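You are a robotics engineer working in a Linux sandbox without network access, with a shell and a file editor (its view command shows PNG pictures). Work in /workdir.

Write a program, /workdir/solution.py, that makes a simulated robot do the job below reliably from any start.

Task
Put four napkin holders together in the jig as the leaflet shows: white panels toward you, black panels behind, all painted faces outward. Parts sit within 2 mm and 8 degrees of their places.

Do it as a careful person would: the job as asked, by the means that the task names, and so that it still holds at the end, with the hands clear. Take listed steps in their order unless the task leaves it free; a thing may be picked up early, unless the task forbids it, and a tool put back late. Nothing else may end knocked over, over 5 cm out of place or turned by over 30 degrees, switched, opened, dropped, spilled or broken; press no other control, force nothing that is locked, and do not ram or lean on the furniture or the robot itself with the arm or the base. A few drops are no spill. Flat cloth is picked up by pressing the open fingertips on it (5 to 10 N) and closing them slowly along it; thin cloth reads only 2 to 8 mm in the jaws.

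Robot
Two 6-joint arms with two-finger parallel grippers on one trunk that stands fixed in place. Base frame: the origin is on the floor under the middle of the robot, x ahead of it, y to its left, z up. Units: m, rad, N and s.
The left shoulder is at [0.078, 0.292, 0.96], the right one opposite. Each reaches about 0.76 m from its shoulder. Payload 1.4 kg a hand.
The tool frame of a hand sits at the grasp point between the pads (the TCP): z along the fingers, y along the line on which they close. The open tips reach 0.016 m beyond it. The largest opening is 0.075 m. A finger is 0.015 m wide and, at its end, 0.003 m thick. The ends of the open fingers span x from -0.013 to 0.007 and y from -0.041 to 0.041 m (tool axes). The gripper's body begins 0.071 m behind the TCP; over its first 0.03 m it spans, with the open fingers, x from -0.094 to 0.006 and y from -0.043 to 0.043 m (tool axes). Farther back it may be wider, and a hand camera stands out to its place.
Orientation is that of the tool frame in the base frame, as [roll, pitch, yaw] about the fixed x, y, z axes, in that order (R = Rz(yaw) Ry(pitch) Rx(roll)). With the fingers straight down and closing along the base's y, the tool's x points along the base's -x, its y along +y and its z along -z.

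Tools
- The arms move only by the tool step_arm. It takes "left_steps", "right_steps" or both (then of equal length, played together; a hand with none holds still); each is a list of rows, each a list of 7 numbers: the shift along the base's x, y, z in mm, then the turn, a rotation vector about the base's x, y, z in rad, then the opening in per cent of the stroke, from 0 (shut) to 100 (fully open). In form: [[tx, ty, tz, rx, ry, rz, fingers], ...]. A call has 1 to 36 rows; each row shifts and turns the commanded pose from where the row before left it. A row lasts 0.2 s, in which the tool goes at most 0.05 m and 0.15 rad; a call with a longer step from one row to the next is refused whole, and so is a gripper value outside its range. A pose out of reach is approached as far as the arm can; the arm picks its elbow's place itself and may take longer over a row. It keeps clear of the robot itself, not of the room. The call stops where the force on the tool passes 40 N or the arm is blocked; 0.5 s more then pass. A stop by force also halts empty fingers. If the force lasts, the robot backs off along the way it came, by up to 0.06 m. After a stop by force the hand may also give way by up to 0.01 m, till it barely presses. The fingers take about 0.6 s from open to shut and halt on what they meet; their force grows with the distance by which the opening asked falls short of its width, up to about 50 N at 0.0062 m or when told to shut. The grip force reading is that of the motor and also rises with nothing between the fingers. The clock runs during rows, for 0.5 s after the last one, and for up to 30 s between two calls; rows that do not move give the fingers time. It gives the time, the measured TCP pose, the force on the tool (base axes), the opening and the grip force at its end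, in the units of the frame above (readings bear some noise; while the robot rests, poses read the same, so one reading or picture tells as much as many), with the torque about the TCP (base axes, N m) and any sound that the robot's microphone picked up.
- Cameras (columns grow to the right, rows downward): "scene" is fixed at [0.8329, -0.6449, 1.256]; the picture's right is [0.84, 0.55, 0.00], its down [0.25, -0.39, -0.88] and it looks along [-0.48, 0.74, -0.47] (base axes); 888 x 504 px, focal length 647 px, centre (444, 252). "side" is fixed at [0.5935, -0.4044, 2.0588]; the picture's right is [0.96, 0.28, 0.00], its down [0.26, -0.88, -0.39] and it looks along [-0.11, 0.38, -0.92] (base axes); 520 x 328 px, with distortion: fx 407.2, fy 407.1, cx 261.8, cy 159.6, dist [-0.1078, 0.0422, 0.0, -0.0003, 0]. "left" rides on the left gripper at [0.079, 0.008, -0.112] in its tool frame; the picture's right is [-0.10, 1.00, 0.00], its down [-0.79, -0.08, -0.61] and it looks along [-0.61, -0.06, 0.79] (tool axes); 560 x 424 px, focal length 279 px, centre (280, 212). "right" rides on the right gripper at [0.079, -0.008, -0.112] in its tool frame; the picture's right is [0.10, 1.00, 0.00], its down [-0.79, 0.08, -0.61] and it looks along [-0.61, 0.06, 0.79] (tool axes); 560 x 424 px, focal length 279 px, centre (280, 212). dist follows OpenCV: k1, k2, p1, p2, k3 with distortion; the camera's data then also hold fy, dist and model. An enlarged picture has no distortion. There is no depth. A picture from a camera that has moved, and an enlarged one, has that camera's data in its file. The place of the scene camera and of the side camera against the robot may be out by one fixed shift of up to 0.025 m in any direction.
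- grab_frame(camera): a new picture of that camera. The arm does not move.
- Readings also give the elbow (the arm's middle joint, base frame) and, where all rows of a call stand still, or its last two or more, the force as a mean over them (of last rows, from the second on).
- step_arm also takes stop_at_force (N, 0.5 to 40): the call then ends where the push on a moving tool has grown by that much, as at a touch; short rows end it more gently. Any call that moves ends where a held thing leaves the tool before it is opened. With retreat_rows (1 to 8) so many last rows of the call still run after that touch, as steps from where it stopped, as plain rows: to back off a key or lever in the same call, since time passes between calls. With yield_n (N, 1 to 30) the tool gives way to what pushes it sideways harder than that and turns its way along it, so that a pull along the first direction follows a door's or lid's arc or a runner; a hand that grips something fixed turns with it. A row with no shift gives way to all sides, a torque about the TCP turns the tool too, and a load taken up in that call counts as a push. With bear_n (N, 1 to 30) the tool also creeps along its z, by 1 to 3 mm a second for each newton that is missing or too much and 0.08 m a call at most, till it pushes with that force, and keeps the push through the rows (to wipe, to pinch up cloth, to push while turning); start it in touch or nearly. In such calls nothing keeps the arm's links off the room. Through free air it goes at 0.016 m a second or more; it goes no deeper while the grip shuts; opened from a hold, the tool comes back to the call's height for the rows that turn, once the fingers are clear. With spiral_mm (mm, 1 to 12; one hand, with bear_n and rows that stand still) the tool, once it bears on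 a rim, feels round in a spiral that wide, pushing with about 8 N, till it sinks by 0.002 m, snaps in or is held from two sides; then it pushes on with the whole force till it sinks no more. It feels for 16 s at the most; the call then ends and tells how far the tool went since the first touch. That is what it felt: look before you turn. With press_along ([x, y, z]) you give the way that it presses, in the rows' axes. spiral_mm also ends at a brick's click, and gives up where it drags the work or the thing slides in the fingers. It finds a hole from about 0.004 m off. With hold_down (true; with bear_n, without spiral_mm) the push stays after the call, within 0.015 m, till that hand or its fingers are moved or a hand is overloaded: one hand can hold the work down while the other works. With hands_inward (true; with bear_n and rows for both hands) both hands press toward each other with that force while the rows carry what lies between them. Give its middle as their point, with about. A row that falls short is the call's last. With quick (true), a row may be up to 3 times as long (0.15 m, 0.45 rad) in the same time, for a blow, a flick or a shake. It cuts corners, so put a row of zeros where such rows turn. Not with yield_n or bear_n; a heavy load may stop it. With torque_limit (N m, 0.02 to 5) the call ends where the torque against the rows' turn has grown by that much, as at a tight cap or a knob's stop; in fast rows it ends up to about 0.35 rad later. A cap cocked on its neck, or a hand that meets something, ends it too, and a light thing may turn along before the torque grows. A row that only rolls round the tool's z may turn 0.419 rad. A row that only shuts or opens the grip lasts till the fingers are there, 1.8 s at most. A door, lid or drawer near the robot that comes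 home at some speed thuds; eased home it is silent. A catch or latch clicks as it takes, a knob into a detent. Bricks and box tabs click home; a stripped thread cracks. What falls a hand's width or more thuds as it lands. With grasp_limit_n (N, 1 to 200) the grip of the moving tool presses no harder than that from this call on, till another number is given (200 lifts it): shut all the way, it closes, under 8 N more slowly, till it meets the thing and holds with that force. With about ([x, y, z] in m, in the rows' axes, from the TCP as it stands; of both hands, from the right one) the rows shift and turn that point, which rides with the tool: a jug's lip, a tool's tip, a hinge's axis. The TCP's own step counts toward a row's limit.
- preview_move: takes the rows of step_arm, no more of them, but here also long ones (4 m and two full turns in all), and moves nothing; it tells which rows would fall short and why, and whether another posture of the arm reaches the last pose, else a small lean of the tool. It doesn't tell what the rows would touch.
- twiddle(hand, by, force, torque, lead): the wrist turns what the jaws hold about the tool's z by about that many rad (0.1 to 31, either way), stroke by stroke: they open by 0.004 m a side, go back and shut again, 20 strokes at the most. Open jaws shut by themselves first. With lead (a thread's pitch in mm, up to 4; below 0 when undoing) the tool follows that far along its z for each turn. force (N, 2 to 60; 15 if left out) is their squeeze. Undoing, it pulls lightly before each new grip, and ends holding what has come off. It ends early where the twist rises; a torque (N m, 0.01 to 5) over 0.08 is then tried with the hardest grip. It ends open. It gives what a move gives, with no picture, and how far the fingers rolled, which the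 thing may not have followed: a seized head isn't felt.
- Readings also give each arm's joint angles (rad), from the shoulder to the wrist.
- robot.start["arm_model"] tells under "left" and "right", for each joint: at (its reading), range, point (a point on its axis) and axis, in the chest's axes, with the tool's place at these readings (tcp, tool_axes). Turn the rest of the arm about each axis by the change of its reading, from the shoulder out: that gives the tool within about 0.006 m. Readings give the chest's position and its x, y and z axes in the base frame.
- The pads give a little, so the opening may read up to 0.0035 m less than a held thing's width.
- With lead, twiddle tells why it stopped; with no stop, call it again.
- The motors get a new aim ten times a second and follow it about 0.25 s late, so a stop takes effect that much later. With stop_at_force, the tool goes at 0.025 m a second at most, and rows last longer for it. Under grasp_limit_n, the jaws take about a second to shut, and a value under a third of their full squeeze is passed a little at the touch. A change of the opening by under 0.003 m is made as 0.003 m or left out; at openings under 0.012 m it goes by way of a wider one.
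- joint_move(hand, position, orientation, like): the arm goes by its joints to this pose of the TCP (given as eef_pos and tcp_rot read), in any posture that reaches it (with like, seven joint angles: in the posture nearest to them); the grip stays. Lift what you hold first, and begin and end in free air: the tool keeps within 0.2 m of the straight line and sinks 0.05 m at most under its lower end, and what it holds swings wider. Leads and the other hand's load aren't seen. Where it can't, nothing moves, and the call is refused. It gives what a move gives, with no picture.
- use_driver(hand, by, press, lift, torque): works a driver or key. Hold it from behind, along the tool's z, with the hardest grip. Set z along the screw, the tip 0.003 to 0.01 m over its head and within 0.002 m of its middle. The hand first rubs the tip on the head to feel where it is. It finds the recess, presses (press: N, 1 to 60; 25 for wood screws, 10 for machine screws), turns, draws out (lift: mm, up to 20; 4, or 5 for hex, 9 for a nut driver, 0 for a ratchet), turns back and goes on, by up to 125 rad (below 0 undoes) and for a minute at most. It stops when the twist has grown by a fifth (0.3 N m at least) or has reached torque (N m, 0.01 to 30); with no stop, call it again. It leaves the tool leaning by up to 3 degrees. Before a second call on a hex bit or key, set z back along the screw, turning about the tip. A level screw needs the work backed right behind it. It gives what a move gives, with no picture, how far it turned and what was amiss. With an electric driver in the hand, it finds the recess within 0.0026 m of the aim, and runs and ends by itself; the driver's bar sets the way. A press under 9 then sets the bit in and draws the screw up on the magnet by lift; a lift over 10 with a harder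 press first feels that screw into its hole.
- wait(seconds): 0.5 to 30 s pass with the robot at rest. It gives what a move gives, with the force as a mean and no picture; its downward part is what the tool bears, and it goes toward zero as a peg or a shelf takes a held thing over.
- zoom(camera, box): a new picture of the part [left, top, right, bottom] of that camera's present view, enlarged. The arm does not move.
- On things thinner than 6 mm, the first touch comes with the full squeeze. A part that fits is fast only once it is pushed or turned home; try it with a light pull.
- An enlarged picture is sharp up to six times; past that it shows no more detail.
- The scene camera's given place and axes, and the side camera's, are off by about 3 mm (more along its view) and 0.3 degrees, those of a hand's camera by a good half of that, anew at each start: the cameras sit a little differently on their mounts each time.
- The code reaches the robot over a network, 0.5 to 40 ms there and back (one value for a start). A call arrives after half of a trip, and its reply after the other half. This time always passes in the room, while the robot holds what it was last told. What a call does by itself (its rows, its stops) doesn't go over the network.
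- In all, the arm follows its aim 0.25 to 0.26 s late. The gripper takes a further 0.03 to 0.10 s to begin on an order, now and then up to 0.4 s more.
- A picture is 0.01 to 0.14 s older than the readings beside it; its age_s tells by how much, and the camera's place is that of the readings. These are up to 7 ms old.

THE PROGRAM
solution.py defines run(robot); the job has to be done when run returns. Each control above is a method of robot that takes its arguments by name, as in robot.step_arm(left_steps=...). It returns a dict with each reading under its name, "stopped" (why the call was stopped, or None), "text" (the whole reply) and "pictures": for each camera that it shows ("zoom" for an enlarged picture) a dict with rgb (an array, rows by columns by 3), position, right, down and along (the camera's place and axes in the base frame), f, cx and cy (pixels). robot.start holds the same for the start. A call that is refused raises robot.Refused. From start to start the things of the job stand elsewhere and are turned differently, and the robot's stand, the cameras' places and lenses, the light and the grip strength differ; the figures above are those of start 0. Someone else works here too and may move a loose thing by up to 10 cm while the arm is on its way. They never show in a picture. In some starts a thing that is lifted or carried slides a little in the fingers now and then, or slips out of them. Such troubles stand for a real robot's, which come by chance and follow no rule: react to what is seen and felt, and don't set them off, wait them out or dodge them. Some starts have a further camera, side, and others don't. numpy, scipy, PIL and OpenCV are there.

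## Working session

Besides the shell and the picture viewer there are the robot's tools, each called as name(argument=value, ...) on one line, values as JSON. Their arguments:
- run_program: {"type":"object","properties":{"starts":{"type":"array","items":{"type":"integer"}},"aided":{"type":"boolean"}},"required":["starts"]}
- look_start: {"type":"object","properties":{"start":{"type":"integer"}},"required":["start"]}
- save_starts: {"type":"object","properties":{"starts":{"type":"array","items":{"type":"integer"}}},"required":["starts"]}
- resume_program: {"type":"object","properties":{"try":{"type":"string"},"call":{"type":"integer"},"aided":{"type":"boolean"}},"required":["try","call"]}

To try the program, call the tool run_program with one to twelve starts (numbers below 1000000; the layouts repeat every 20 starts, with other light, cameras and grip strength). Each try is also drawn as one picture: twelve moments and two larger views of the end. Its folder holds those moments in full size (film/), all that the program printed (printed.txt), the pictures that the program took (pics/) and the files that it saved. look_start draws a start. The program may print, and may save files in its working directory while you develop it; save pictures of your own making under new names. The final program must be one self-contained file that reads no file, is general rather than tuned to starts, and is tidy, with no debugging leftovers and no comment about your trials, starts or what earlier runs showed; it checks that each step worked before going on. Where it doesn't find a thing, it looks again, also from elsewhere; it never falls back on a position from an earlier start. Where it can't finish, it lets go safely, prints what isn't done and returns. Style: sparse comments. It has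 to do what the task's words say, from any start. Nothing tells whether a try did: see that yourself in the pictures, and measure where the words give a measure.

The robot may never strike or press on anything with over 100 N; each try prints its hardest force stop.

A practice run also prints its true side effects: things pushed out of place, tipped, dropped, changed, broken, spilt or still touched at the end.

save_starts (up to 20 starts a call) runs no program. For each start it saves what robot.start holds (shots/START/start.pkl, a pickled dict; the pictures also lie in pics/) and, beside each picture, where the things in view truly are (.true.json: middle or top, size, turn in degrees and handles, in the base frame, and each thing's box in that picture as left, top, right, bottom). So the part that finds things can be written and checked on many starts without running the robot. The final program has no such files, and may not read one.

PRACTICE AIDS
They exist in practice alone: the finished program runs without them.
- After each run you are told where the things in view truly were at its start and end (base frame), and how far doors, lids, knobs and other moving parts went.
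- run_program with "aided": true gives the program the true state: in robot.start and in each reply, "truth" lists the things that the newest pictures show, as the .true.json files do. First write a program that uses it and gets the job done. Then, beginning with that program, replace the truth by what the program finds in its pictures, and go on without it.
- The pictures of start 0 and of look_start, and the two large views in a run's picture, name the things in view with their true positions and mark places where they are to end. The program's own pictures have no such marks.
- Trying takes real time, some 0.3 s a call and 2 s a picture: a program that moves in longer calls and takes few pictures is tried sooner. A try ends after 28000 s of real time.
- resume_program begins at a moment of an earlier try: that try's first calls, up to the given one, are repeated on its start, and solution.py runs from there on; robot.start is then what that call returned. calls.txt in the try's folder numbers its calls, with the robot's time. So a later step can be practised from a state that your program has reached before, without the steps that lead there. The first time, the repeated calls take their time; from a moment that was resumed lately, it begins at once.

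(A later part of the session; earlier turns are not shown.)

```bash
cd /workdir && cat parts/f_plan.py
```

```text
# ---------------------------------------------------------------- choosing grips

HALF_TURN = rot("z", math.pi)
REGRIP = 20.0
UPRIGHT = 20 * DEG


class Grips:
    """Tool poses in a part's frame, the width that they hold, and what speaks against each."""

    def __init__(self, poses, width, cost):
        self.poses, self.width, self.cost = poses, width, cost + np.zeros(len(poses))
        self.opening = min(width + 0.011, STROKE)

    def where(self, chosen):
        return Grips(self.poses[chosen], self.width, self.cost[chosen])

    def best(self, extra, count):
        """The cheapest few, once this is added to their cost."""
        total = self.cost + extra
        return Grips(self.poses, self.width, total).where(np.argsort(total)[:min(count, np.isfinite(total).sum())])


def edge_grips(top, width, depth, places):
    """Across a lying part whose upper face has the frame top, with the fingertips this deep."""
    along, tilt, cant, flip = grid(np.array(places) * MM, np.arange(-52, 53, 6.5) * DEG,
                                   np.array([0, 9, -9]) * DEG, [0, math.pi])
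    height = -depth + 6.3 * MM * abs(np.sin(tilt)) - 0.44 * width * abs(np.sin(cant))
    poses = shift(along, 0, height) @ rot("x", cant) @ rot("z", flip) @ rot("y", math.pi + tilt) @ shift(z=-0.016)
    return Grips(top @ poses, width, tilt ** 2 + 20 * abs(along) + 8 * abs(cant))


def face_grips():
    """On the faces of a panel, from all round its rim."""
    rim = np.array([(x, z) for x in (-38, -26, -13, 0, 13, 26, 38) for z in (11, 57)]
                   + [(x, z) for x in (-38, 38) for z in (26, 42)]
                   + [(x, z) for x in (-49, -45, 45, 49) for z in (52, 58)]) * MM
    spot, tilt, flip = grid(range(len(rim)), np.arange(-180, 180, 7.5) * DEG, [0, math.pi])
    x, z = rim[spot.astype(int)].T
    poses = shift(x, 0, z) @ rot("y", math.pi + tilt) @ rot("z", flip)
    tips, roots = (abs(carry(poses, [[0, 0, depth]])[:, 0] - [0, 0, 0.0344]) for depth in (0.016, -0.024))
    fits = (tips[:, 0] < 0.044) & (tips[:, 2] < 0.028) & ((roots[:, 0] > 0.05) | (roots[:, 2] > 0.0344))
    return Grips(poses, 0.003, 0.5 * tilt ** 2 + 15 * abs(x) + 5000 * np.maximum(abs(x) - 0.04, 0)).where(fits)


GRIPS = {"base": [edge_grips(top, 0.05, 0.0047, [0, 4, -4, 15, -15, 28, -28, 36, -36, 42, -42]) for top in FACES["base"]],
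         "white": [face_grips()] + [edge_grips(top, 0.069, 0.0027, [0, 6, -6]) for top in FACES["white"]]}
GRIPS["black"] = GRIPS["white"]


class Place:
    """Where a part belongs: a pocket of the jig, or a pair of slots in the base that lies in a pocket."""

    def __init__(self, name, kind, T, pocket=None):
        self.name, self.kind, self.local, self.pocket = name, kind, T, pocket
        self.part, self.rightings = None, 0

    @property
    def T(self):
        if self.pocket is None:
            return self.local
        return (self.pocket.part.T if self.pocket.part else self.pocket.local) @ self.local

    def variants(self):
        return [self.T, self.T @ HALF_TURN] if self.kind == "base" else [self.T]


def rise(kind):
    """How far a part is lifted before it travels."""
    return 0.045 if kind == "base" else 0.095


def leans(part, grips):
    return grips.width < 0.01 and part.top[2, 2] > 0.1


def approach(part, grips, back):
    """Tool poses this far back from grips: the jaws come from above, but slide along the faces of a part that leans."""
    tools = part.T @ grips.poses
    return tools @ shift(z=-back) if leans(part, grips) else shift(z=back) @ tools


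def held(arm):
    return Grips(arm.grasp[None], arm.width, 0)


def effort(arm, tools, opening, lift, bodies, slack=0):
    """Cost of working at each tool pose and rising from it; infinite where the arm cannot. Slack trims the margins."""
    q = arm.joints(shift(z=np.array([0, 0.15, 0.5, 1]) * lift)[:, None] @ tools)
    margin = leeway(q).min(0) + 0.05 * slack
    able = np.flatnonzero(margin > 0)
    for level in q:
        if len(able):
            able = able[arm.room(level[able], bodies, opening) > -(0.4 + 1.5 * slack) * MM]
    cost = np.full(len(tools), np.inf)
    # The robot's own guard halts a hand that comes close to the trunk.
    cramped = 25 * MM - clearance(carry(tools[able], PALM_SKIN), 0, [arm.cell.trunk()], 25 * MM)
    cost[able] = 0.15 / (margin[able] + 0.05) + 150 * cramped
    return cost


def blindness(arm, tools, cost, part, bodies):
    """These costs of tool poses at a lying part, raised where other things hide the part from the hand's camera."""
    able = np.flatnonzero(np.isfinite(cost))
    marks = carry(part.top, grid((-1, 0, 1), (-1, 1), 0).T * part.half)
    eyes = (shift(z=0.02) @ tools[able] @ arm.mount)[:, None, :3, 3]
    lines = np.linspace(marks, eyes, 24, axis=2)[:, :, 2:-4].reshape(-1, 18, 3)
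    hidden = clearance(lines, 3 * MM, bodies, 1 * MM).reshape(-1, len(marks)) < 0
    return cost + np.bincount(able, 30 * hidden.mean(1) ** 2, len(cost))


def apart(holding, grips):
    """The room that each grip leaves to a hand that holds the part, also on its way in."""
    first = Body(finger_solids(min(holding.width + 0.021, STROKE)) + PALM, shift(z=1) @ holding.poses[0])
    points, margins = hand_skin(min(grips.width + 0.023, STROKE))
    tools = shift(z=1) @ grips.poses
    return np.min([clearance(carry(tools @ shift(z=-back), points), margins + 4 * MM, [first])
                   for back in (0, 0.02, 0.045)], axis=0)


class Planner:
    def __init__(self, cell):
        self.cell, self.failures = cell, 0

    def surroundings(self, *without):
        return self.cell.scene(*without) + [self.cell.trunk()]

    def picking(self, arm, part, grips, slack=0):
        lift, bodies = rise(part.kind), self.surroundings(part)
        cost = effort(arm, part.T @ grips.poses, grips.opening, lift, bodies, slack)
        for back in (0.03, 0.06) if leans(part, grips) else ():
            cost += effort(arm, approach(part, grips, back), grips.opening, 0, bodies, slack)
        return cost if grips.width < 0.01 else blindness(arm, part.T @ grips.poses, cost, part, bodies)

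    def placing(self, arm, part, grips, place, slack=0):
        """Cost of setting a part in its place with each grip, for each way round."""
        cost = np.full((len(place.variants()), len(grips.poses)), np.inf)
        steady = ((abs(grips.poses[:, 0, 3]) < 0.031 + 0.005 * slack) & (grips.poses[:, 2, 2] < -0.6 + 0.06 * slack)
                  & (abs(grips.poses[:, 1, 1]) > 0.9))
        bodies = self.surroundings(part)
        for row, T in zip(cost, place.variants()):
            row[steady] = effort(arm, T @ grips.poses[steady], grips.opening - 0.003, rise(part.kind), bodies, slack)
        return cost

    def setters(self, arm, part, place, count):
        """The best grips with which this arm can set a part in its place."""
        grips = GRIPS[part.kind][0]
        return grips.best(self.placing(arm, part, grips, place).min(0), count)

    def righting(self, place):
        """The arm and the tool pose for taking hold of a panel in its place, near where a hand is now."""
        options = []
        for arm in self.cell.arms:
            grips = GRIPS[place.kind][0]
            cost = grips.cost + self.placing(arm, place.part, grips, place, slack=1)[0]
            for k in np.flatnonzero(np.isfinite(cost)):
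                tool = place.T @ grips.poses[k]
                options.append((cost[k] + 30 * amiss(arm.tool, shift(z=0.045) @ tool), arm, tool))
        if not options:
            raise Setback(f"the {place.name} {place.kind} panel leans out of reach")
        return min(options, key=lambda option: option[0])[1:]

    @staticmethod
    def covers(part, place):
        """Whether a loose part is in the way of a place."""
        column = np.vstack([carry(shift(z=z) @ place.T, SKINS[place.kind]) for z in (0, 0.006, 0.012)])
        return clearance(column[None], 0, [part])[0] < 3 * MM

    def open_places(self, part, places):
        others = [other for other in self.cell.loose() if other is not part]
        return [place for place in places if not any(self.covers(other, place) for other in others)]

    def onward(self, arm, part, grips, places):
        """Cost of getting a part from each grip of this arm into one of the places."""
        if part.kind == "base" and grips.poses[0, 2, 2] < 0:
            cost = np.full(len(grips.poses), REGRIP)
        else:
            own = any(len(self.setters(arm, part, place, 1).poses) for place in places)
            cost = np.full(len(grips.poses), (2 if own else 3) * REGRIP)
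            for place in places:
                final = self.setters(arm.other, part, place, 6)
                for k in range(len(final.poses)):
                    spare = apart(final.where([k]), grips)
                    cost = np.minimum(cost, np.where(spare > 3 * MM, REGRIP + final.cost[k] - 100 * spare + 2, np.inf))
        for place in self.open_places(part, places):
            cost = np.minimum(cost, self.placing(arm, part, grips, place).min(0))
        return cost

    def fetch(self, part, places, slack=0):
        """The cheapest way to pick a part up, as an arm and a grip, or None."""
        options = []
        for arm, grips in itertools.product(self.cell.arms, GRIPS[part.kind]):
            grips = grips.best(self.picking(arm, part, grips, slack), 400)
            if len(grips.poses):
                whim = random.uniform(0, 1.5 * self.failures + 1e-9, len(grips.poses))
                options.append((arm, grips.best(self.onward(arm, part, grips, places) + whim, 1)))
        return min(options, key=lambda option: option[1].cost[0], default=None)

    def resting_spot(self, arm, pockets):
        """A tool pose that lays the held base on free table, whence it can be taken to a pocket."""
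        part, bodies = arm.load, self.surroundings()
        x, y, yaw = grid(np.arange(-0.42, 0.43, 0.03), np.arange(-0.16, 0.17, 0.025), np.arange(0, 360, 15) * DEG)
        spots = shift(x, y, 0.0055) @ rot("z", yaw)
        rim = carry(spots, part.skin * [1, 1, 0] + [0, 0, 0.004])
        spots = spots[(rim[..., 1].min(1) > TABLE_EDGE) & (clearance(rim, 0, bodies) > 9 * MM)]
        closing = arm.grasp[:3, 1] * np.sign(arm.grasp[1, 1])
        grasp = rot("x", -math.atan2(closing[2], closing[1])) @ arm.grasp
        points, margins = hand_skin(0.061)
        lowest = min((carry(grasp, points)[:, 2] - margins).min(), carry(grasp, arm.cargo)[:, 2].min())
        grasp = shift(z=-0.005 - lowest) @ grasp
        cost = effort(arm, spots @ grasp, 0.061, 0.045, bodies)
        spots, cost = spots[np.isfinite(cost)], cost[np.isfinite(cost)]
        onward = 3 * REGRIP + 100 * norm(spots[:, :2, 3] - (self.cell.rig.floor() @ shift(0.4))[:2, 3], axis=1)
        for taker, pocket in itertools.product(self.cell.arms, pockets):
            grips = self.setters(taker, part, pocket, 4)
            for grip, extra in zip(grips.poses, grips.cost):
                onward = np.minimum(onward, effort(taker, spots @ grip, grips.opening + 0.008, 0.045, bodies) + extra)
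        if not len(spots):
            raise Setback("no free spot to lay a base on")
        return spots[np.argmin(cost + onward)] @ grasp

    def meeting(self, giver, places):
        """Where the giver should hold its part out, and the grip with which the other hand takes it."""
        taker, part, bodies = giver.other, giver.load, self.surroundings()
        grips = GRIPS[part.kind][0]
        spare = apart(held(giver), grips)
        grips = grips.best(np.where(spare > 0, -100 * spare, np.inf), 600)
        grips = grips.best(self.onward(taker, part, grips, places), 600)
        ways = shift(z=np.array([0, -0.05]))
        for count in (30, 60, 60, 150, 600):
            chosen = grips.where(grips.cost < grips.cost[:1] + REGRIP / 2) if count < 600 else grips
            chosen = chosen.best(random.uniform(0, count / 100, len(chosen.cost)), count)
            poses = shift(*carry(self.cell.rig.floor(), random.uniform((0.28, -0.2, 0.88), (0.52, 0.2, 1.05), (20000, 3))).T)
            poses[:, :3, :3] = Rotation.random(len(poses), random).as_matrix()
            poses = poses[poses[:, 1, 3] > TABLE_EDGE + 0.05]
            q = giver.joints(poses @ giver.grasp @ ways[:, None])
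            keep = np.flatnonzero(leeway(q).min(0) > 0.15)[:60000 // count]
            poses, own, q = poses[keep], leeway(q[:, keep]).min(0), q[0, keep]
            reach = taker.joints(poses[:, None] @ chosen.poses @ ways[:, None, None])
            other = leeway(reach).min(0)
            cost = (0.3 / own + abs(q - giver.q) @ LEVERS + 6 * poses[:, 2, 3])[:, None] + chosen.cost
            cost = np.where(other > 0.1, cost + 0.3 / np.maximum(other, 0.1), np.inf)
            for i, k in zip(*np.unravel_index(np.argsort(cost, axis=None)[:min(150, np.isfinite(cost).sum())], cost.shape)):
                if (giver.room(q[i, None], bodies, cargo=giver.cargo)[0] > TRANSIT
                        and taker.room(reach[:, i, k], bodies + giver.bodies(q[i])[1:]).min() > 1.5 * TRANSIT):
                    return q[i], chosen.where([k])
        raise Setback("the hands find no way to meet")

    def dumping(self, arm):
        """A tool pose that brings the held part down onto free table, as flat as may be."""
        x, y, heading, tilt, roll = random.uniform((-0.4, -0.15, -3.2, 0, -3.2), (0.4, 0.15, 3.2, 1, 3.2), (4000, 5)).T
        tools = shift(x, y) @ rot("z", heading) @ rot("y", math.pi - tilt) @ rot("z", roll)
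        tools[:, 2, 3] = 2 * MM - carry(tools, arm.cargo)[..., 2].min(1)
        cargo, bodies = carry(tools, arm.cargo), self.surroundings()
        free = (clearance(cargo * [1, 1, 0] + [0, 0, 0.01], 0, bodies) > 9 * MM) & (cargo[..., 1].min(1) > TABLE_EDGE)
        cost = effort(arm, tools[free], arm.width + 0.009, 0.045, bodies) + 100 * cargo[free, :, 2].max(1)
        if not np.isfinite(cost).any():
            raise Setback("no free spot to lay a part on")
        return tools[free][np.argmin(cost)]

    def draws(self, part):
        """Tool poses from which the shut fingertips can draw a lying part along by its face.

        Upright fingertips hold by friction. Slanted ones slide, so they start beside a slot and hook a corner into it.
        """
        count = 40000
        hook = (random.uniform(size=count) < 0.95) & (part.kind == "base")
        heading, roll = random.uniform(-math.pi, math.pi, (2, count))
        tilt = np.where(hook, random.uniform(0.5, 1.1, count), random.uniform(-UPRIGHT, UPRIGHT, count))
        tools = rot("z", heading) @ rot("y", math.pi - tilt) @ rot("z", roll * hook)
        tips = carry(tools, grid((-0.0055, 0.0055), (-0.003, 0.003), (0.016, 0.01)).T)
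        weight = np.exp((tips[..., 2].min(1, keepdims=True) - tips[..., 2]) / (0.2 * MM))
        lowest = np.einsum("nk,nkc->nc", weight / weight.sum(1, keepdims=True), tips)
        flanks = tips - lowest[:, None]
        blunt = (abs(flanks[..., :2]) * [0.25, 0.4] - flanks[..., 2:]).max((1, 2)) > 0.1 * MM
        spots = random.uniform(-1, 1, (count, 3)) * (part.half - 10 * MM) * [1, 1, 0]
        spots[hook] = np.sign(spots[hook]) * [0.028, 0.015, 0]
        tools[:, :3, 3] = spots - lowest
        under = carry(part.top, part.underside)
        gaps = np.minimum(clearance(under[:, None], 0, self.surroundings(part)), under[:, 2] - under[:, 2].min())
        borne = part.underside[gaps < 2.5 * MM, None, :2] + grid((-MM, MM), (-MM, MM)).T
        sides = ConvexHull(borne.reshape(-1, 2)).equations
        overhang = np.maximum((spots[:, :2] @ sides[:, :2].T + sides[:, 2]).max(1) + 3 * MM, 0)
        cost = tilt ** 2 + 20 * norm(spots, axis=1) + 600 * overhang
        return Grips(shift(z=0.002) @ part.top @ tools, 0, cost).where(~(hook & blunt))

    @staticmethod
    def shoves(part):
        """For each upright side of a part, the way into it and tool poses from which the shut fingertips push it."""
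        count, middle = 20000, part.top @ shift(z=-part.half[2])
        heading, tilt, roll = random.uniform((-math.pi, 0, -math.pi), (math.pi, 1.1, math.pi), (count, 3)).T
        tools = rot("z", heading) @ rot("y", math.pi - tilt) @ rot("z", roll)
        ends = carry(tools, np.vstack([solid.corners for solid in finger_solids(0)[::3]]))
        for side in np.vstack([np.eye(3), -np.eye(3)]):
            way = -middle[:3, :3] @ side * [1, 1, 0]
            if norm(way) > 0.7:
                way /= norm(way)
                # Fingers that overhang their tips would ride up on the part.
                front = ends[np.arange(count), (ends @ (way - [0, 0, 0.4])).argmax(1)]
                steep = front[:, 2] < ends[..., 2].min(1) + 3 * MM
                aside = random.uniform(-0.6, 0.6, (count, 3)) * (1 - abs(side)) * part.half * [1, 1, 0]
                depth = random.uniform(0.5 * MM, 5 * MM, count)
                tools[:, :3, 3] = carry(middle, side * part.half + aside) - 0.006 * way - front - np.outer(depth, [0, 0, 1])
                yield way, Grips(tools, 0, tilt ** 2 + 60 * norm(aside, axis=1) - 400 * depth).where(steep)

    def slides(self, part, ways, lengths):
        """Poses to which a part can be slid: down on the table or in a tray, or still on what bears it."""
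        bodies, level = self.surroundings(part), shift(z=2 * part.half[2] - part.top[2, 3]) @ part.level()
        outline = carry(part.T, part.skin) + [0, 0, 1.5 * MM]
        least = np.clip(clearance(outline[None], 0, bodies)[0] - 1 * MM, -2 * MM, 0)
        for way, length in itertools.product(ways, lengths):
            slide = way * length
            swept = outline + np.linspace(0, slide, 20)[:, None]
            if clearance(swept, 0, bodies).min() < least or part.top[1, 3] + slide[1] < TABLE_EDGE + 0.035:
                continue
            beds = shift(*slide[:2], np.array([0, 0.003])) @ level
            flat = clearance(carry(shift(z=0.004) @ beds, part.skin), 0, bodies) > 3 * MM
            if flat.any():
                yield beds[flat.argmax()]
            elif clearance(swept[-1:], 0, bodies)[0] < 3 * MM or part.top[2, 2] < 0.8:
                yield shift(*slide) @ part.T

    def prospect(self, part, T):
        """What it would cost to go on with a part that lay at T."""
        start, grips = part.T, GRIPS[part.kind][0]
        part.T = T
        ease = np.sort(np.concatenate([grips.cost + self.picking(arm, part, grips) for arm in self.cell.arms]))
        distance = min(norm((self.cell.rig.floor() @ arm.root - T)[:2, 3]) for arm in self.cell.arms)
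        stranded = 30 + 100 * distance + 1000 * max(distance - 0.73, 0) + 20 * (part.top[2, 2] < 0.995)
        part.T = start
        return min(ease[8], stranded)

    def coaxing(self, part):
        """How to slide a part to where it can be gripped: the arm, the tool's pose at the part and the part's new pose."""
        bodies, best, least = self.surroundings(part), None, np.inf
        strokes = [(tools, [way], (0.015, 0.03, 0.045, 0.06, 0.08), [part], 0) for way, tools in self.shoves(part)]
        if part.top[2, 2] > 0.8:
            # On a face that slopes, the fingertips seldom hold.
            strokes.append((self.draws(part), rot("z", np.arange(18) * 20 * DEG)[:, :3, 0],
                            (0.03, 0.05, 0.07, 0.1, 0.14, 0.19), [], 2 if part.top[2, 2] > 0.995 else 150))
        for (tools, ways, lengths, beside, risk), arm in itertools.product(strokes, self.cell.arms):
            tools = tools.best(np.where(leeway(arm.joints(tools.poses)) > 0, 0, np.inf), 2000)
            cost = effort(arm, tools.poses, 0, 0.03, bodies + beside)
            tools = tools.best(blindness(arm, tools.poses, cost, part, bodies), 100)
            risk *= random.uniform() ** min(self.failures / 3, 1)
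            for end in self.slides(part, ways, lengths) if len(tools.poses) else ():
                slide, able = (end - part.T)[:3, 3] * [1, 1, 0], tools
                for share in np.linspace(1, 0, 2 + int(norm(slide) / 0.008))[:-1]:
                    q = arm.joints(shift(*slide * share * (1 + 0.008 / norm(slide))) @ able.poses)
                    able = able.where((leeway(q) > 0) & (arm.room(q, bodies, 0) > -0.4 * MM))
                    if not len(able.poses):
                        break
                else:
                    cost = 0.3 * able.cost[0] + 15 * norm(slide) + risk + random.uniform(0, 0.1 + self.failures)
                    cost += self.prospect(part, end) if cost + 1 < least else np.inf
                    if cost < least:
                        best, least = (arm, able.poses[0], end, bool(beside)), cost
        return best
```

```bash
cd /workdir && cat parts/g_job.py
```

```text
# ---------------------------------------------------------------- the job

LEAN, PLAY = 2.5 * DEG, spread(0.5, (3, 0.5, 0.5))


def squared(part, grasp):
    """A grasp as the closed jaws make it: on the part's middle plane and square to it."""
    axis = np.eye(3)[abs(grasp[:3, 1]).argmax()]
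    middle = (part.solids[0].low + part.solids[0].high) / 2
    closing = grasp[:3, 1] * np.sign(grasp[:3, 1] @ axis)
    return nudged(grasp, np.r_[axis * (middle - grasp[:3, 3]), np.cross(closing, axis)])


def sits(part, place):
    limits = np.repeat([MM, DEG], 3) * ((2.5, 2.5, 2, 12, 2, 2) if place.pocket else (1.8, 1.8, 1.4, 1.8, 1.4, 1.6))
    return any(np.all(abs(gap(T, part.T)) < limits) for T in place.variants())


def lean(place):
    return abs(gap(place.T, place.part.T)[3])


class Job:
    def __init__(self, robot):
        self.cell = Cell(robot)
        self.plan = Planner(self.cell)
        rows = [[Place(f"{row} {side}", "base", shift(x, y, 0.0175)) for side, x in (("left", -0.064), ("right", 0.064))]
                for row, y in (("back", 0.046), ("front", -0.046))]
        slots = [("black", shift(y=0.02) @ HALF_TURN), ("white", shift(y=-0.02))]
        # The leaflet's order: all bases, then row by row from the back, black before white.
        self.steps = [rows[0] + rows[1]] + [[Place(pocket.name, kind, T, pocket) for pocket in row]
                                            for row in rows for kind, T in slots]
        self.places = [place for step in self.steps for place in step]
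        self.walls = [place for place in self.places if place.pocket]
        self.fumbles = 0

    # -- taking

    def sight(self, arm, part, needed=False):
        """Find a part again from close by. Unless that is needed, it may be hidden."""
        view = arm.shoot(arm.frame(carry(part.T, part.corners), 190))
        priors = [spread((0.5, 0.3, 0.2), (1, 0.2, 0.3))] if part.racked else [spread(2, 3), spread(6, 7)]
        seen = self.cell.refit(part, [view], priors)
        if seen is False or needed and not seen:
            self.cell.lose(part)
        return view

    def arrive(self, arm, part, tool, opening):
        """Go to a tool pose near a part, and tell whether the part lies as expected."""
        planned = part.T
        arm.other.park()
        arm.grip(opening)
        arm.travel(arm.joints(tool))
        if not arm.locate().placed and part.racked:
            raise Setback("the rack is not to be made out")
        self.cell.ground(part, self.sight(arm, part, needed=part.top[2, 2] > 0.8))
        return amiss(planned, part.T) < 5 * MM

    def clasp(self, arm, part, width):
        before = arm.asked
        arm.grip(0)
        if not max(width - 0.0045, 1.2 * MM) < arm.opening < width + 0.003:
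            arm.grip(before)
            raise Setback(f"the {arm.side} hand did not get the {part.kind} part")
        arm.load, arm.width, arm.grasp = part, width, squared(part, inv(part.T) @ arm.tool)
        part.racked = False
        self.cell.sync()

    def pick(self, arm, part, grip):
        lift, bodies = rise(part.kind), self.plan.surroundings(part)
        for opening in np.minimum(grip.opening + np.array([0.009, 0.004, 0]), STROKE):
            if np.isfinite(effort(arm, part.T @ grip.poses, opening, lift, bodies)[0]):
                break
        by_faces = grip.width < 0.01

        def tool(back):
            return approach(part, grip, back)[0]

        def look():
            return arm.locate() if by_faces else self.sight(arm, part)

        if not self.arrive(arm, part, tool(0.06 if leans(part, grip) else lift), opening):
            return
        arm.steer(lambda: tool(0.04 if by_faces else 0.016), look, 2 * MM)
        arm.steer(lambda: tool(0), look, 1.5 * MM, 3, pace=5 * MM, stop_at_force=20)
        if amiss(arm.tool, tool(0)) > 5.5 * MM:
            arm.balk(arm.joints(tool(0)))
        self.clasp(arm, part, grip.width)
        start = arm.tool
        arm.move(shift(z=0.024 if by_faces else 0.018) @ start, pace=4 * MM)
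        arm.move(shift(z=lift) @ start)

    def drag(self, part):
        """Slide a part over the table with the shut fingertips, at its side or on its face."""
        way = self.plan.coaxing(part)
        if way is None:
            raise Setback(f"a {part.kind} part lies out of reach")
        arm, touch, end, pushes = way
        grip, slide = inv(part.T) @ touch, (end - part.T)[:2, 3]
        log("   STROKE", arm.side, "push" if pushes else "draw", six(touch), slide / MM)
        if not self.arrive(arm, part, shift(z=0.03) @ touch, 0):
            return
        for height in (0.012, 0.001) if pushes else (0.003,):
            arm.steer(lambda: shift(z=height) @ part.T @ grip, lambda: self.sight(arm, part), 1.8 * MM, stop_at_force=20)
        way = [arm.tool]
        if not pushes:
            tip = inv(part.top) @ part.T @ grip @ shift(z=0.016)
            hooks = -tip[2, 2] < math.cos(UPRIGHT) - 0.01
            way.append(shift(z=(part.T @ grip - arm.tool)[2, 3] - (0.011 if hooks else 0.005)) @ arm.tool)
            way.append(shift(*part.top[:3, 1] * np.sign(tip[1, 3]) * 0.012 * hooks) @ way[-1])
        way.append(shift(*slide * (1 + 0.008 / norm(slide))) @ way[-1])
        arm.follow(way + [shift(z=0.015) @ way[-1]], 4 * MM, stop_at_force=25)
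        arm.move(shift(z=0.03) @ arm.tool)
        part.T = end
        self.cell.forget(part)
        self.plan.failures += 0.5

    # -- holding

    def gauge(self, arm, views):
        """Correct the held part's pose in the hand from pictures."""
        slides = [spread((2, 0.5, 2), (0.6, 2, 0.6), arm.tool), spread((8, 3, 8), (3, 10, 3), arm.tool)]
        pads = arm.tool @ shift(z=0.01)
        swivels = pads @ rot("y", np.array([22, -22, 44, -44, 66, -66, 88, -88]) * DEG) @ inv(pads) @ arm.load.T
        if not self.cell.refit(arm.load, views, slides, swivels):
            raise Setback(f"the {arm.load.kind} part is not to be made out in the hand")
        arm.grasp = inv(arm.load.T) @ arm.tool

    @staticmethod
    def release(arm):
        start, arm.load = arm.tool, None
        arm.grip(arm.width + 0.009)
        arm.move(shift(z=0.045) @ start, pace=8 * MM)

    def lay_down(self, arm, tool):
        arm.other.park()
        arm.travel(arm.joints(shift(z=0.045) @ tool))
        arm.locate()
        arm.steer(lambda: tool, arm.locate, 1.5 * MM, 3, pace=6 * MM, stop_at_force=20)
        self.release(arm)

    def discard(self, arm):
        part = arm.load
        self.lay_down(arm, self.plan.dumping(arm))
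        self.cell.forget(part)

    def hand_over(self, giver, places):
        taker, part = giver.other, giver.load
        q, grip = self.plan.meeting(giver, places)
        taker.park()
        giver.travel(q)
        giver.locate()
        taker.grip(grip.width + 0.023)

        def tool(back):
            return part.T @ grip.poses[0] @ shift(z=-back)

        # The taker sees the part edge on as it closes in, so it has a look at the face beforehand.
        face = part.T @ FACES[part.kind][0]
        towards = (tool(0.05) @ taker.mount - face)[:3, 3]
        towards /= norm(towards)
        normal = face[:3, 2] * np.sign(face[:3, 2] @ (towards + [0, 0, 1]))
        facing = towards + 0.8 * normal + [0, 0, 0.4]
        taker.face([face[:3, 3] + 0.006 * normal], span=(0.17, 0.24), facing=facing)
        self.gauge(giver, [taker.shoot(taker.frame(carry(part.T, part.corners), 190))])
        taker.travel(taker.joints(tool(0.05)))
        taker.steer(lambda: tool(0.035), None, 3 * MM)
        try:
            taker.steer(lambda: tool(0), None, 2 * MM, 3, pace=6 * MM, stop_at_force=20)
            self.clasp(taker, part, grip.width)
        except Setback:
            taker.move(tool(0.05), pace=8 * MM)
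            raise
        giver.load = None
        giver.grip(giver.width + 0.021)
        giver.move(giver.tool @ shift(z=-0.05), pace=8 * MM)

    # -- setting in

    def lay_in(self, arm, home, look):
        """Dip one corner of a base into its pocket, then lay it flat against the end wall and the side wall in turn."""
        signs = np.array([(1, 1, 0), (1, -1, 0), (-1, 1, 0), (-1, -1, 0)])
        corners = signs * [0.05, 0.025, 0] - [0, 0, 0.0055]
        pivots = shift(*corners.T)
        edges = home @ pivots @ rot("x", -7 * DEG * signs[:, 1]) @ inv(pivots)
        dips = edges @ pivots @ rot("y", 3.5 * DEG * signs[:, 0]) @ inv(pivots)
        cost = effort(arm, shift(z=0.006) @ dips @ arm.grasp, 0.05, 0.01, self.plan.surroundings(), slack=1)
        k = np.argmin(cost + random.uniform(0, 0.2, 4))
        dip, edge = dips[k], edges[k]

        def tool(T, along, across, up=1.2):
            return shift(*(home[:3, :3] @ (signs[k] * [along, across, 0]) + [0, 0, up]) * MM) @ T @ arm.grasp

        def heights():
            return (carry(arm.load.T, corners) - carry(home, corners))[:, 2]

        arm.steer(lambda: tool(dip, -3, -3, 7), look, 3 * MM, 2)
        for _ in range(3):
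            arm.move(tool(dip, -3, -3), pace=2.5 * MM)
            look()
            if heights()[k] < 2.5 * MM:
                break
        # It hovers meanwhile: pressed down, it would not slide, and pressed sideways, it would not sink.
        arm.follow([arm.tool, tool(dip, 4, -3), tool(edge, 3.5, -3), tool(edge, 0, -2), tool(edge, 0, 4),
                    tool(home, 0, 3.5), tool(home, 0, 0, 0), tool(home, 0, 0, -3)], 2 * MM)
        look()
        return heights().max() < 2.4 * MM

    @staticmethod
    def slot_in(arm, place, look):
        """Lower a panel's tabs into their slots; where they land beside them, lift, correct and lower again."""
        def tool(height):
            return shift(z=height) @ place.T @ arm.grasp

        arm.steer(lambda: tool(0.008), look, 1.6 * MM, 3)
        way = [arm.tool]
        for _ in range(6):
            step = damped(gap(arm.load.T, place.T)) * [1, 1, 0, 1, 1, 1]
            above = nudged(way[-1], step) if len(way) > 1 else nudged(arm.tool, step)
            depth = 0.011 if len(way) > 1 else (arm.load.T - place.T)[2, 3] + 0.0025
            arm.follow(way + [above, shift(z=-depth) @ above], 1.8 * MM)
            look()
            log("   LAND", gap(place.T, arm.load.T) * U)
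            if (arm.load.T - place.T)[2, 3] > 7.5 * MM:
                return False
            if (arm.load.T - place.T)[2, 3] < 3 * MM:
                for _ in range(3):
                    if carry(inv(place.T) @ arm.load.T, [[-0.04, 0, 0], [0.04, 0, 0]])[:, 2].max() < 1 * MM:
                        return True
                    arm.move(shift(z=-0.002) @ tool(0), pace=1 * MM)
                    look()
                return False
            way = [arm.tool, shift(z=0.011) @ arm.tool]
        return False

    def insert(self, arm, place):
        cell, part, helper = self.cell, arm.load, arm.other
        way = np.argmin(self.plan.placing(arm, part, held(arm), place, slack=1))

        def tool(height):
            return shift(z=height) @ place.variants()[way] @ arm.grasp

        helper.park()
        arm.travel(arm.joints(tool(rise(part.kind))))
        arm.locate()
        around = carry(place.T, grid((-0.06, 0.06), (-0.03, 0.03), (-0.005, 0.02)).T)
        if place.pocket:
            arm.move(tool(0.03))
            helper.face(carry(place.T, grid((-0.04, 0, 0.04), 0, 0.004).T), span=(0.16, 0.24),
                        facing=(0, -0.82, 0.57), bodies=arm.bodies(arm.joints(tool(0))))

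        def second_view():
            return [helper.locate(helper.frame(np.vstack([around, carry(part.T, part.corners)])))] if place.pocket else []

        def look():
            views = [arm.locate(arm.frame(around, 260))] + second_view()
            if not any(view.placed for view in views):
                raise Setback("the jig is not to be made out")
            if place.pocket:
                cell.refit(place.pocket.part, views, [spread((0.3, 0.3, 0.02), (0.02, 0.02, 0.3))])
            self.gauge(arm, views)
            log("   LOOK err", gap(place.variants()[way], part.T) * U)
            return views

        for _ in range(4):
            self.verify(look())
            if not np.isfinite(self.plan.placing(arm, part, held(arm), place, slack=1.5)[way, 0]):
                raise Setback(f"the {part.kind} part lies badly in the hand")
            arm.steer(lambda: tool(0.014), look, 4 * MM)
            if self.slot_in(arm, place, look) if place.pocket else self.lay_in(arm, place.variants()[way], look):
                break
            arm.move(shift(z=0.016) @ arm.tool, pace=5 * MM)
        else:
            raise Setback(f"the {part.kind} part does not go in")
        self.release(arm)
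        cell.wait(1.5)
        views = [arm.locate(arm.frame(around, 260))] + second_view()
        if not cell.refit(part, views, [PLAY if place.pocket else spread(1, 1.5), spread(5, 6)]):
            cell.lose(part)
        log("   FINAL err", gap(place.variants()[way], part.T) * U)
        if not sits(part, place):
            raise Setback(f"the {part.kind} part does not sit")
        if not place.pocket:
            part.T = part.T @ HALF_TURN if way else part.T
            part.T = nudged(place.T, gap(place.T, part.T) * [1, 1, 0, 0, 0, 1])
        place.part, part.seat, self.plan.failures = part, place, 0
        arm.barred, helper.barred = [], []
        self.verify(views, place)
        self.steady(place)

    # -- keeping the panels up

    def verify(self, views, *known):
        """Check on the panels that stand; open the place of one that the pictures show to have left it."""
        views = [view for view in views if view.placed]
        for place in self.walls[::-1]:
            part = place.part
            if part and views and place not in known:
                seen = self.cell.refit(part, views, [PLAY])
                log("   VERIFY", place.kind, place.name, seen, gap(place.T, part.T) * U)
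                if seen is False or not sits(part, place):
                    place.part = part.seat = None
                    self.cell.lose(part)

    def right(self, place):
        """The slots leave a panel room to lean; taking hold of it from above sets it upright."""
        place.rightings += 1
        arm, tool = self.plan.righting(place)
        raised = shift(z=0.045) @ tool
        if arm.room(arm.joints(np.array([tool, raised])), arm.other.bodies()).min() < TRANSIT:
            arm.other.park()
        arm.grip(0.021)
        arm.travel(arm.joints(raised))
        arm.steer(lambda: raised, arm.locate, 2 * MM)
        arm.steer(lambda: shift(z=0.002) @ tool, arm.locate, 1.5 * MM, 2, pace=6 * MM, stop_at_force=20)
        arm.grip(0)
        arm.width, place.part.T = 0.003, place.T
        arm.move(shift(z=-0.002) @ arm.tool)
        self.release(arm)
        self.cell.wait(1.5)
        self.verify([arm.locate(arm.frame(carry(place.T, grid((-0.06, 0.06), (-0.045, 0.045), (0, 0.04)).T), 260))])

    def steady(self, touched=None):
        """Set upright the panels that lean, the worst first; True if there was none."""
        for count in itertools.count():
            leaning = [place for place in self.walls if place.part and place.rightings < 12
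                       and lean(place) > LEAN * (0.6 if place is touched else 1)]
            if not leaning:
                return count == 0
            touched = max(leaning, key=lean)
            self.right(touched)

    # -- the whole

    def deliver(self, arm):
        """Set the held part in; where this grip is unfit or has failed twice, change it."""
        part, plan = arm.load, self.plan
        places = plan.open_places(part, self.due(part.kind))
        if not places or self.fumbles >= 5:
            return self.discard(arm)
        if arm.width > 0.01:
            with contextlib.suppress(Setback):
                self.gauge(arm, [arm.shoot(arm.frame(carry(part.T, part.corners)))])
        costs = [plan.placing(arm, part, held(arm), place, slack=1).min() for place in places]
        log("HOLD", arm.side, six(arm.grasp), np.array(costs))
        if np.isfinite(costs).any() and self.fumbles != 2:
            return self.insert(arm, places[np.argmin(costs)])
        if part.kind == "base" and arm.grasp[2, 2] < 0:
            return self.lay_down(arm, plan.resting_spot(arm, [pocket for pocket in self.steps[0] if not pocket.part]))
        return self.hand_over(arm, places)

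    def choose(self, places):
        """Pick up the most fitting part for one of these places, or make one fit to be picked up."""
        cell, plan, kind, options = self.cell, self.plan, places[0].kind, []
        for part in cell.loose(kind):
            way = plan.fetch(part, places)
            if not way and part.top[2, 2] < 0.8:
                way = plan.fetch(part, places, slack=1) or plan.fetch(part, places, slack=2.5)
            if not way and part.racked:
                continue
            cost = way[1].cost[0] if way else 5 * REGRIP + random.uniform(0, 1 + 10 * plan.failures)
            cost -= 6 * REGRIP * any(plan.covers(part, place) for place in places) + 3 * REGRIP * (not part.racked)
            # Far black panels go first, while the hand can lean over the jig; near white ones while places are many.
            options.append((cost + {"base": 0, "black": -2000, "white": 100}[kind] * part.T[1, 3], part, way))
        if not options:
            raise Setback(f"the {kind} parts are out of reach")
        _, part, way = min(options, key=lambda option: option[0])
        log("CHOOSE", kind, six(part.T), [round(o[0], 1) for o in options], way and (way[0].side, six(way[1].poses[0]), way[1].cost))
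        if way:
            self.pick(way[0], part, way[1])
        else:
            self.drag(part)

    def inspect(self):
        """Look the holders over from both sides; True if nothing has to be put right."""
        views = []
        for arm in self.cell.nearest_arms(np.zeros(3))[::-1]:
            arm.other.park()
            side = -0.45 if arm.side == "left" else 0.45
            try:
                arm.face([[0, 0, 0.1]], span=(0.2, 0.28), facing=(side, -0.45, 0.77))
            except Setback:
                continue
            views.append(arm.locate(arm.frame(grid((-0.13, 0.13), (-0.09, 0.09), (0, 0.09)).T)))
        if not any(view.placed for view in views):
            raise Setback("the holders are not to be made out")
        self.verify(views)
        return self.steady()

    def withdraw(self):
        """Let go of what has tumbled in the jaws, and lift the hands that are down among things."""
        for arm in self.cell.arms:
            if not arm.load and not arm.asked and arm.opening > 1.5 * MM:
                arm.grip(0.03)
            if arm.room(arm.q[None], self.cell.scene(), cargo=arm.cargo)[0] < TRANSIT:
                arm.move(shift(z=0.045) @ arm.tool, pace=8 * MM)

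    def due(self, kind=None):
        """The open places of the first step that is not held up by a stray part of another kind."""
        steps = [[place for place in step if not place.part and kind in (None, place.kind)] for step in self.steps]
        for places in filter(None, steps):
            strays = [part for part in self.cell.loose() if part.kind != places[0].kind]
            if not places[0].pocket or not any(self.plan.covers(part, place) for part in strays for place in places):
                return places
        return next(filter(None, steps), [])

    def recover(self):
        """Find the missing parts. A panel that turns out to stand in its place stays there."""
        places = [place for place in self.places if not place.part]
        self.cell.search(RACKS + [(place.kind, place.T) for place in places])
        for place in places:
            for part in self.cell.loose(place.kind):
                if place.pocket and sits(part, place):
                    place.part, part.seat = part, place

    def advance(self):
        """Do what comes next; True once all is done and checked."""
        holder = next((arm for arm in self.cell.arms if arm.load), None)
        if self.cell.missing():
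            self.recover()
        elif holder:
            self.deliver(holder)
        elif self.due():
            self.choose(self.due())
        else:
            return self.inspect()
        return False

    def work(self):
        for _ in range(250):
            try:
                if self.plan.failures:
                    self.withdraw()
                if self.advance():
                    return
                self.fumbles = 0
            except (Setback, self.cell.robot.Refused) as reason:
                log("SETBACK", reason)
                self.plan.failures += 1
                self.fumbles += 1
                if self.plan.failures > 16:
                    raise
        raise Setback("the work makes no headway")

    def leave(self):
        """Lay down whatever is still held, and take the hands clear."""
        for arm in sorted(self.cell.arms, key=lambda arm: arm.load is not None) * 2:
            with contextlib.suppress(Setback, self.cell.robot.Refused):
                self.withdraw()
                if arm.load:
                    self.discard(arm)
                arm.park()


def run(robot):
    job = Job(robot)
    try:
        job.cell.survey()
        job.work()
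    except Exception as reason:
        print(f"Stopped: {reason}.")
    if job.cell.rig:
        job.leave()
    undone = [f"{place.name} {place.kind}" for place in job.places if not place.part or lean(place) > LEAN]
    print(f"Not done: {', '.join(undone)}." if undone else "The four napkin holders are put together.")
```

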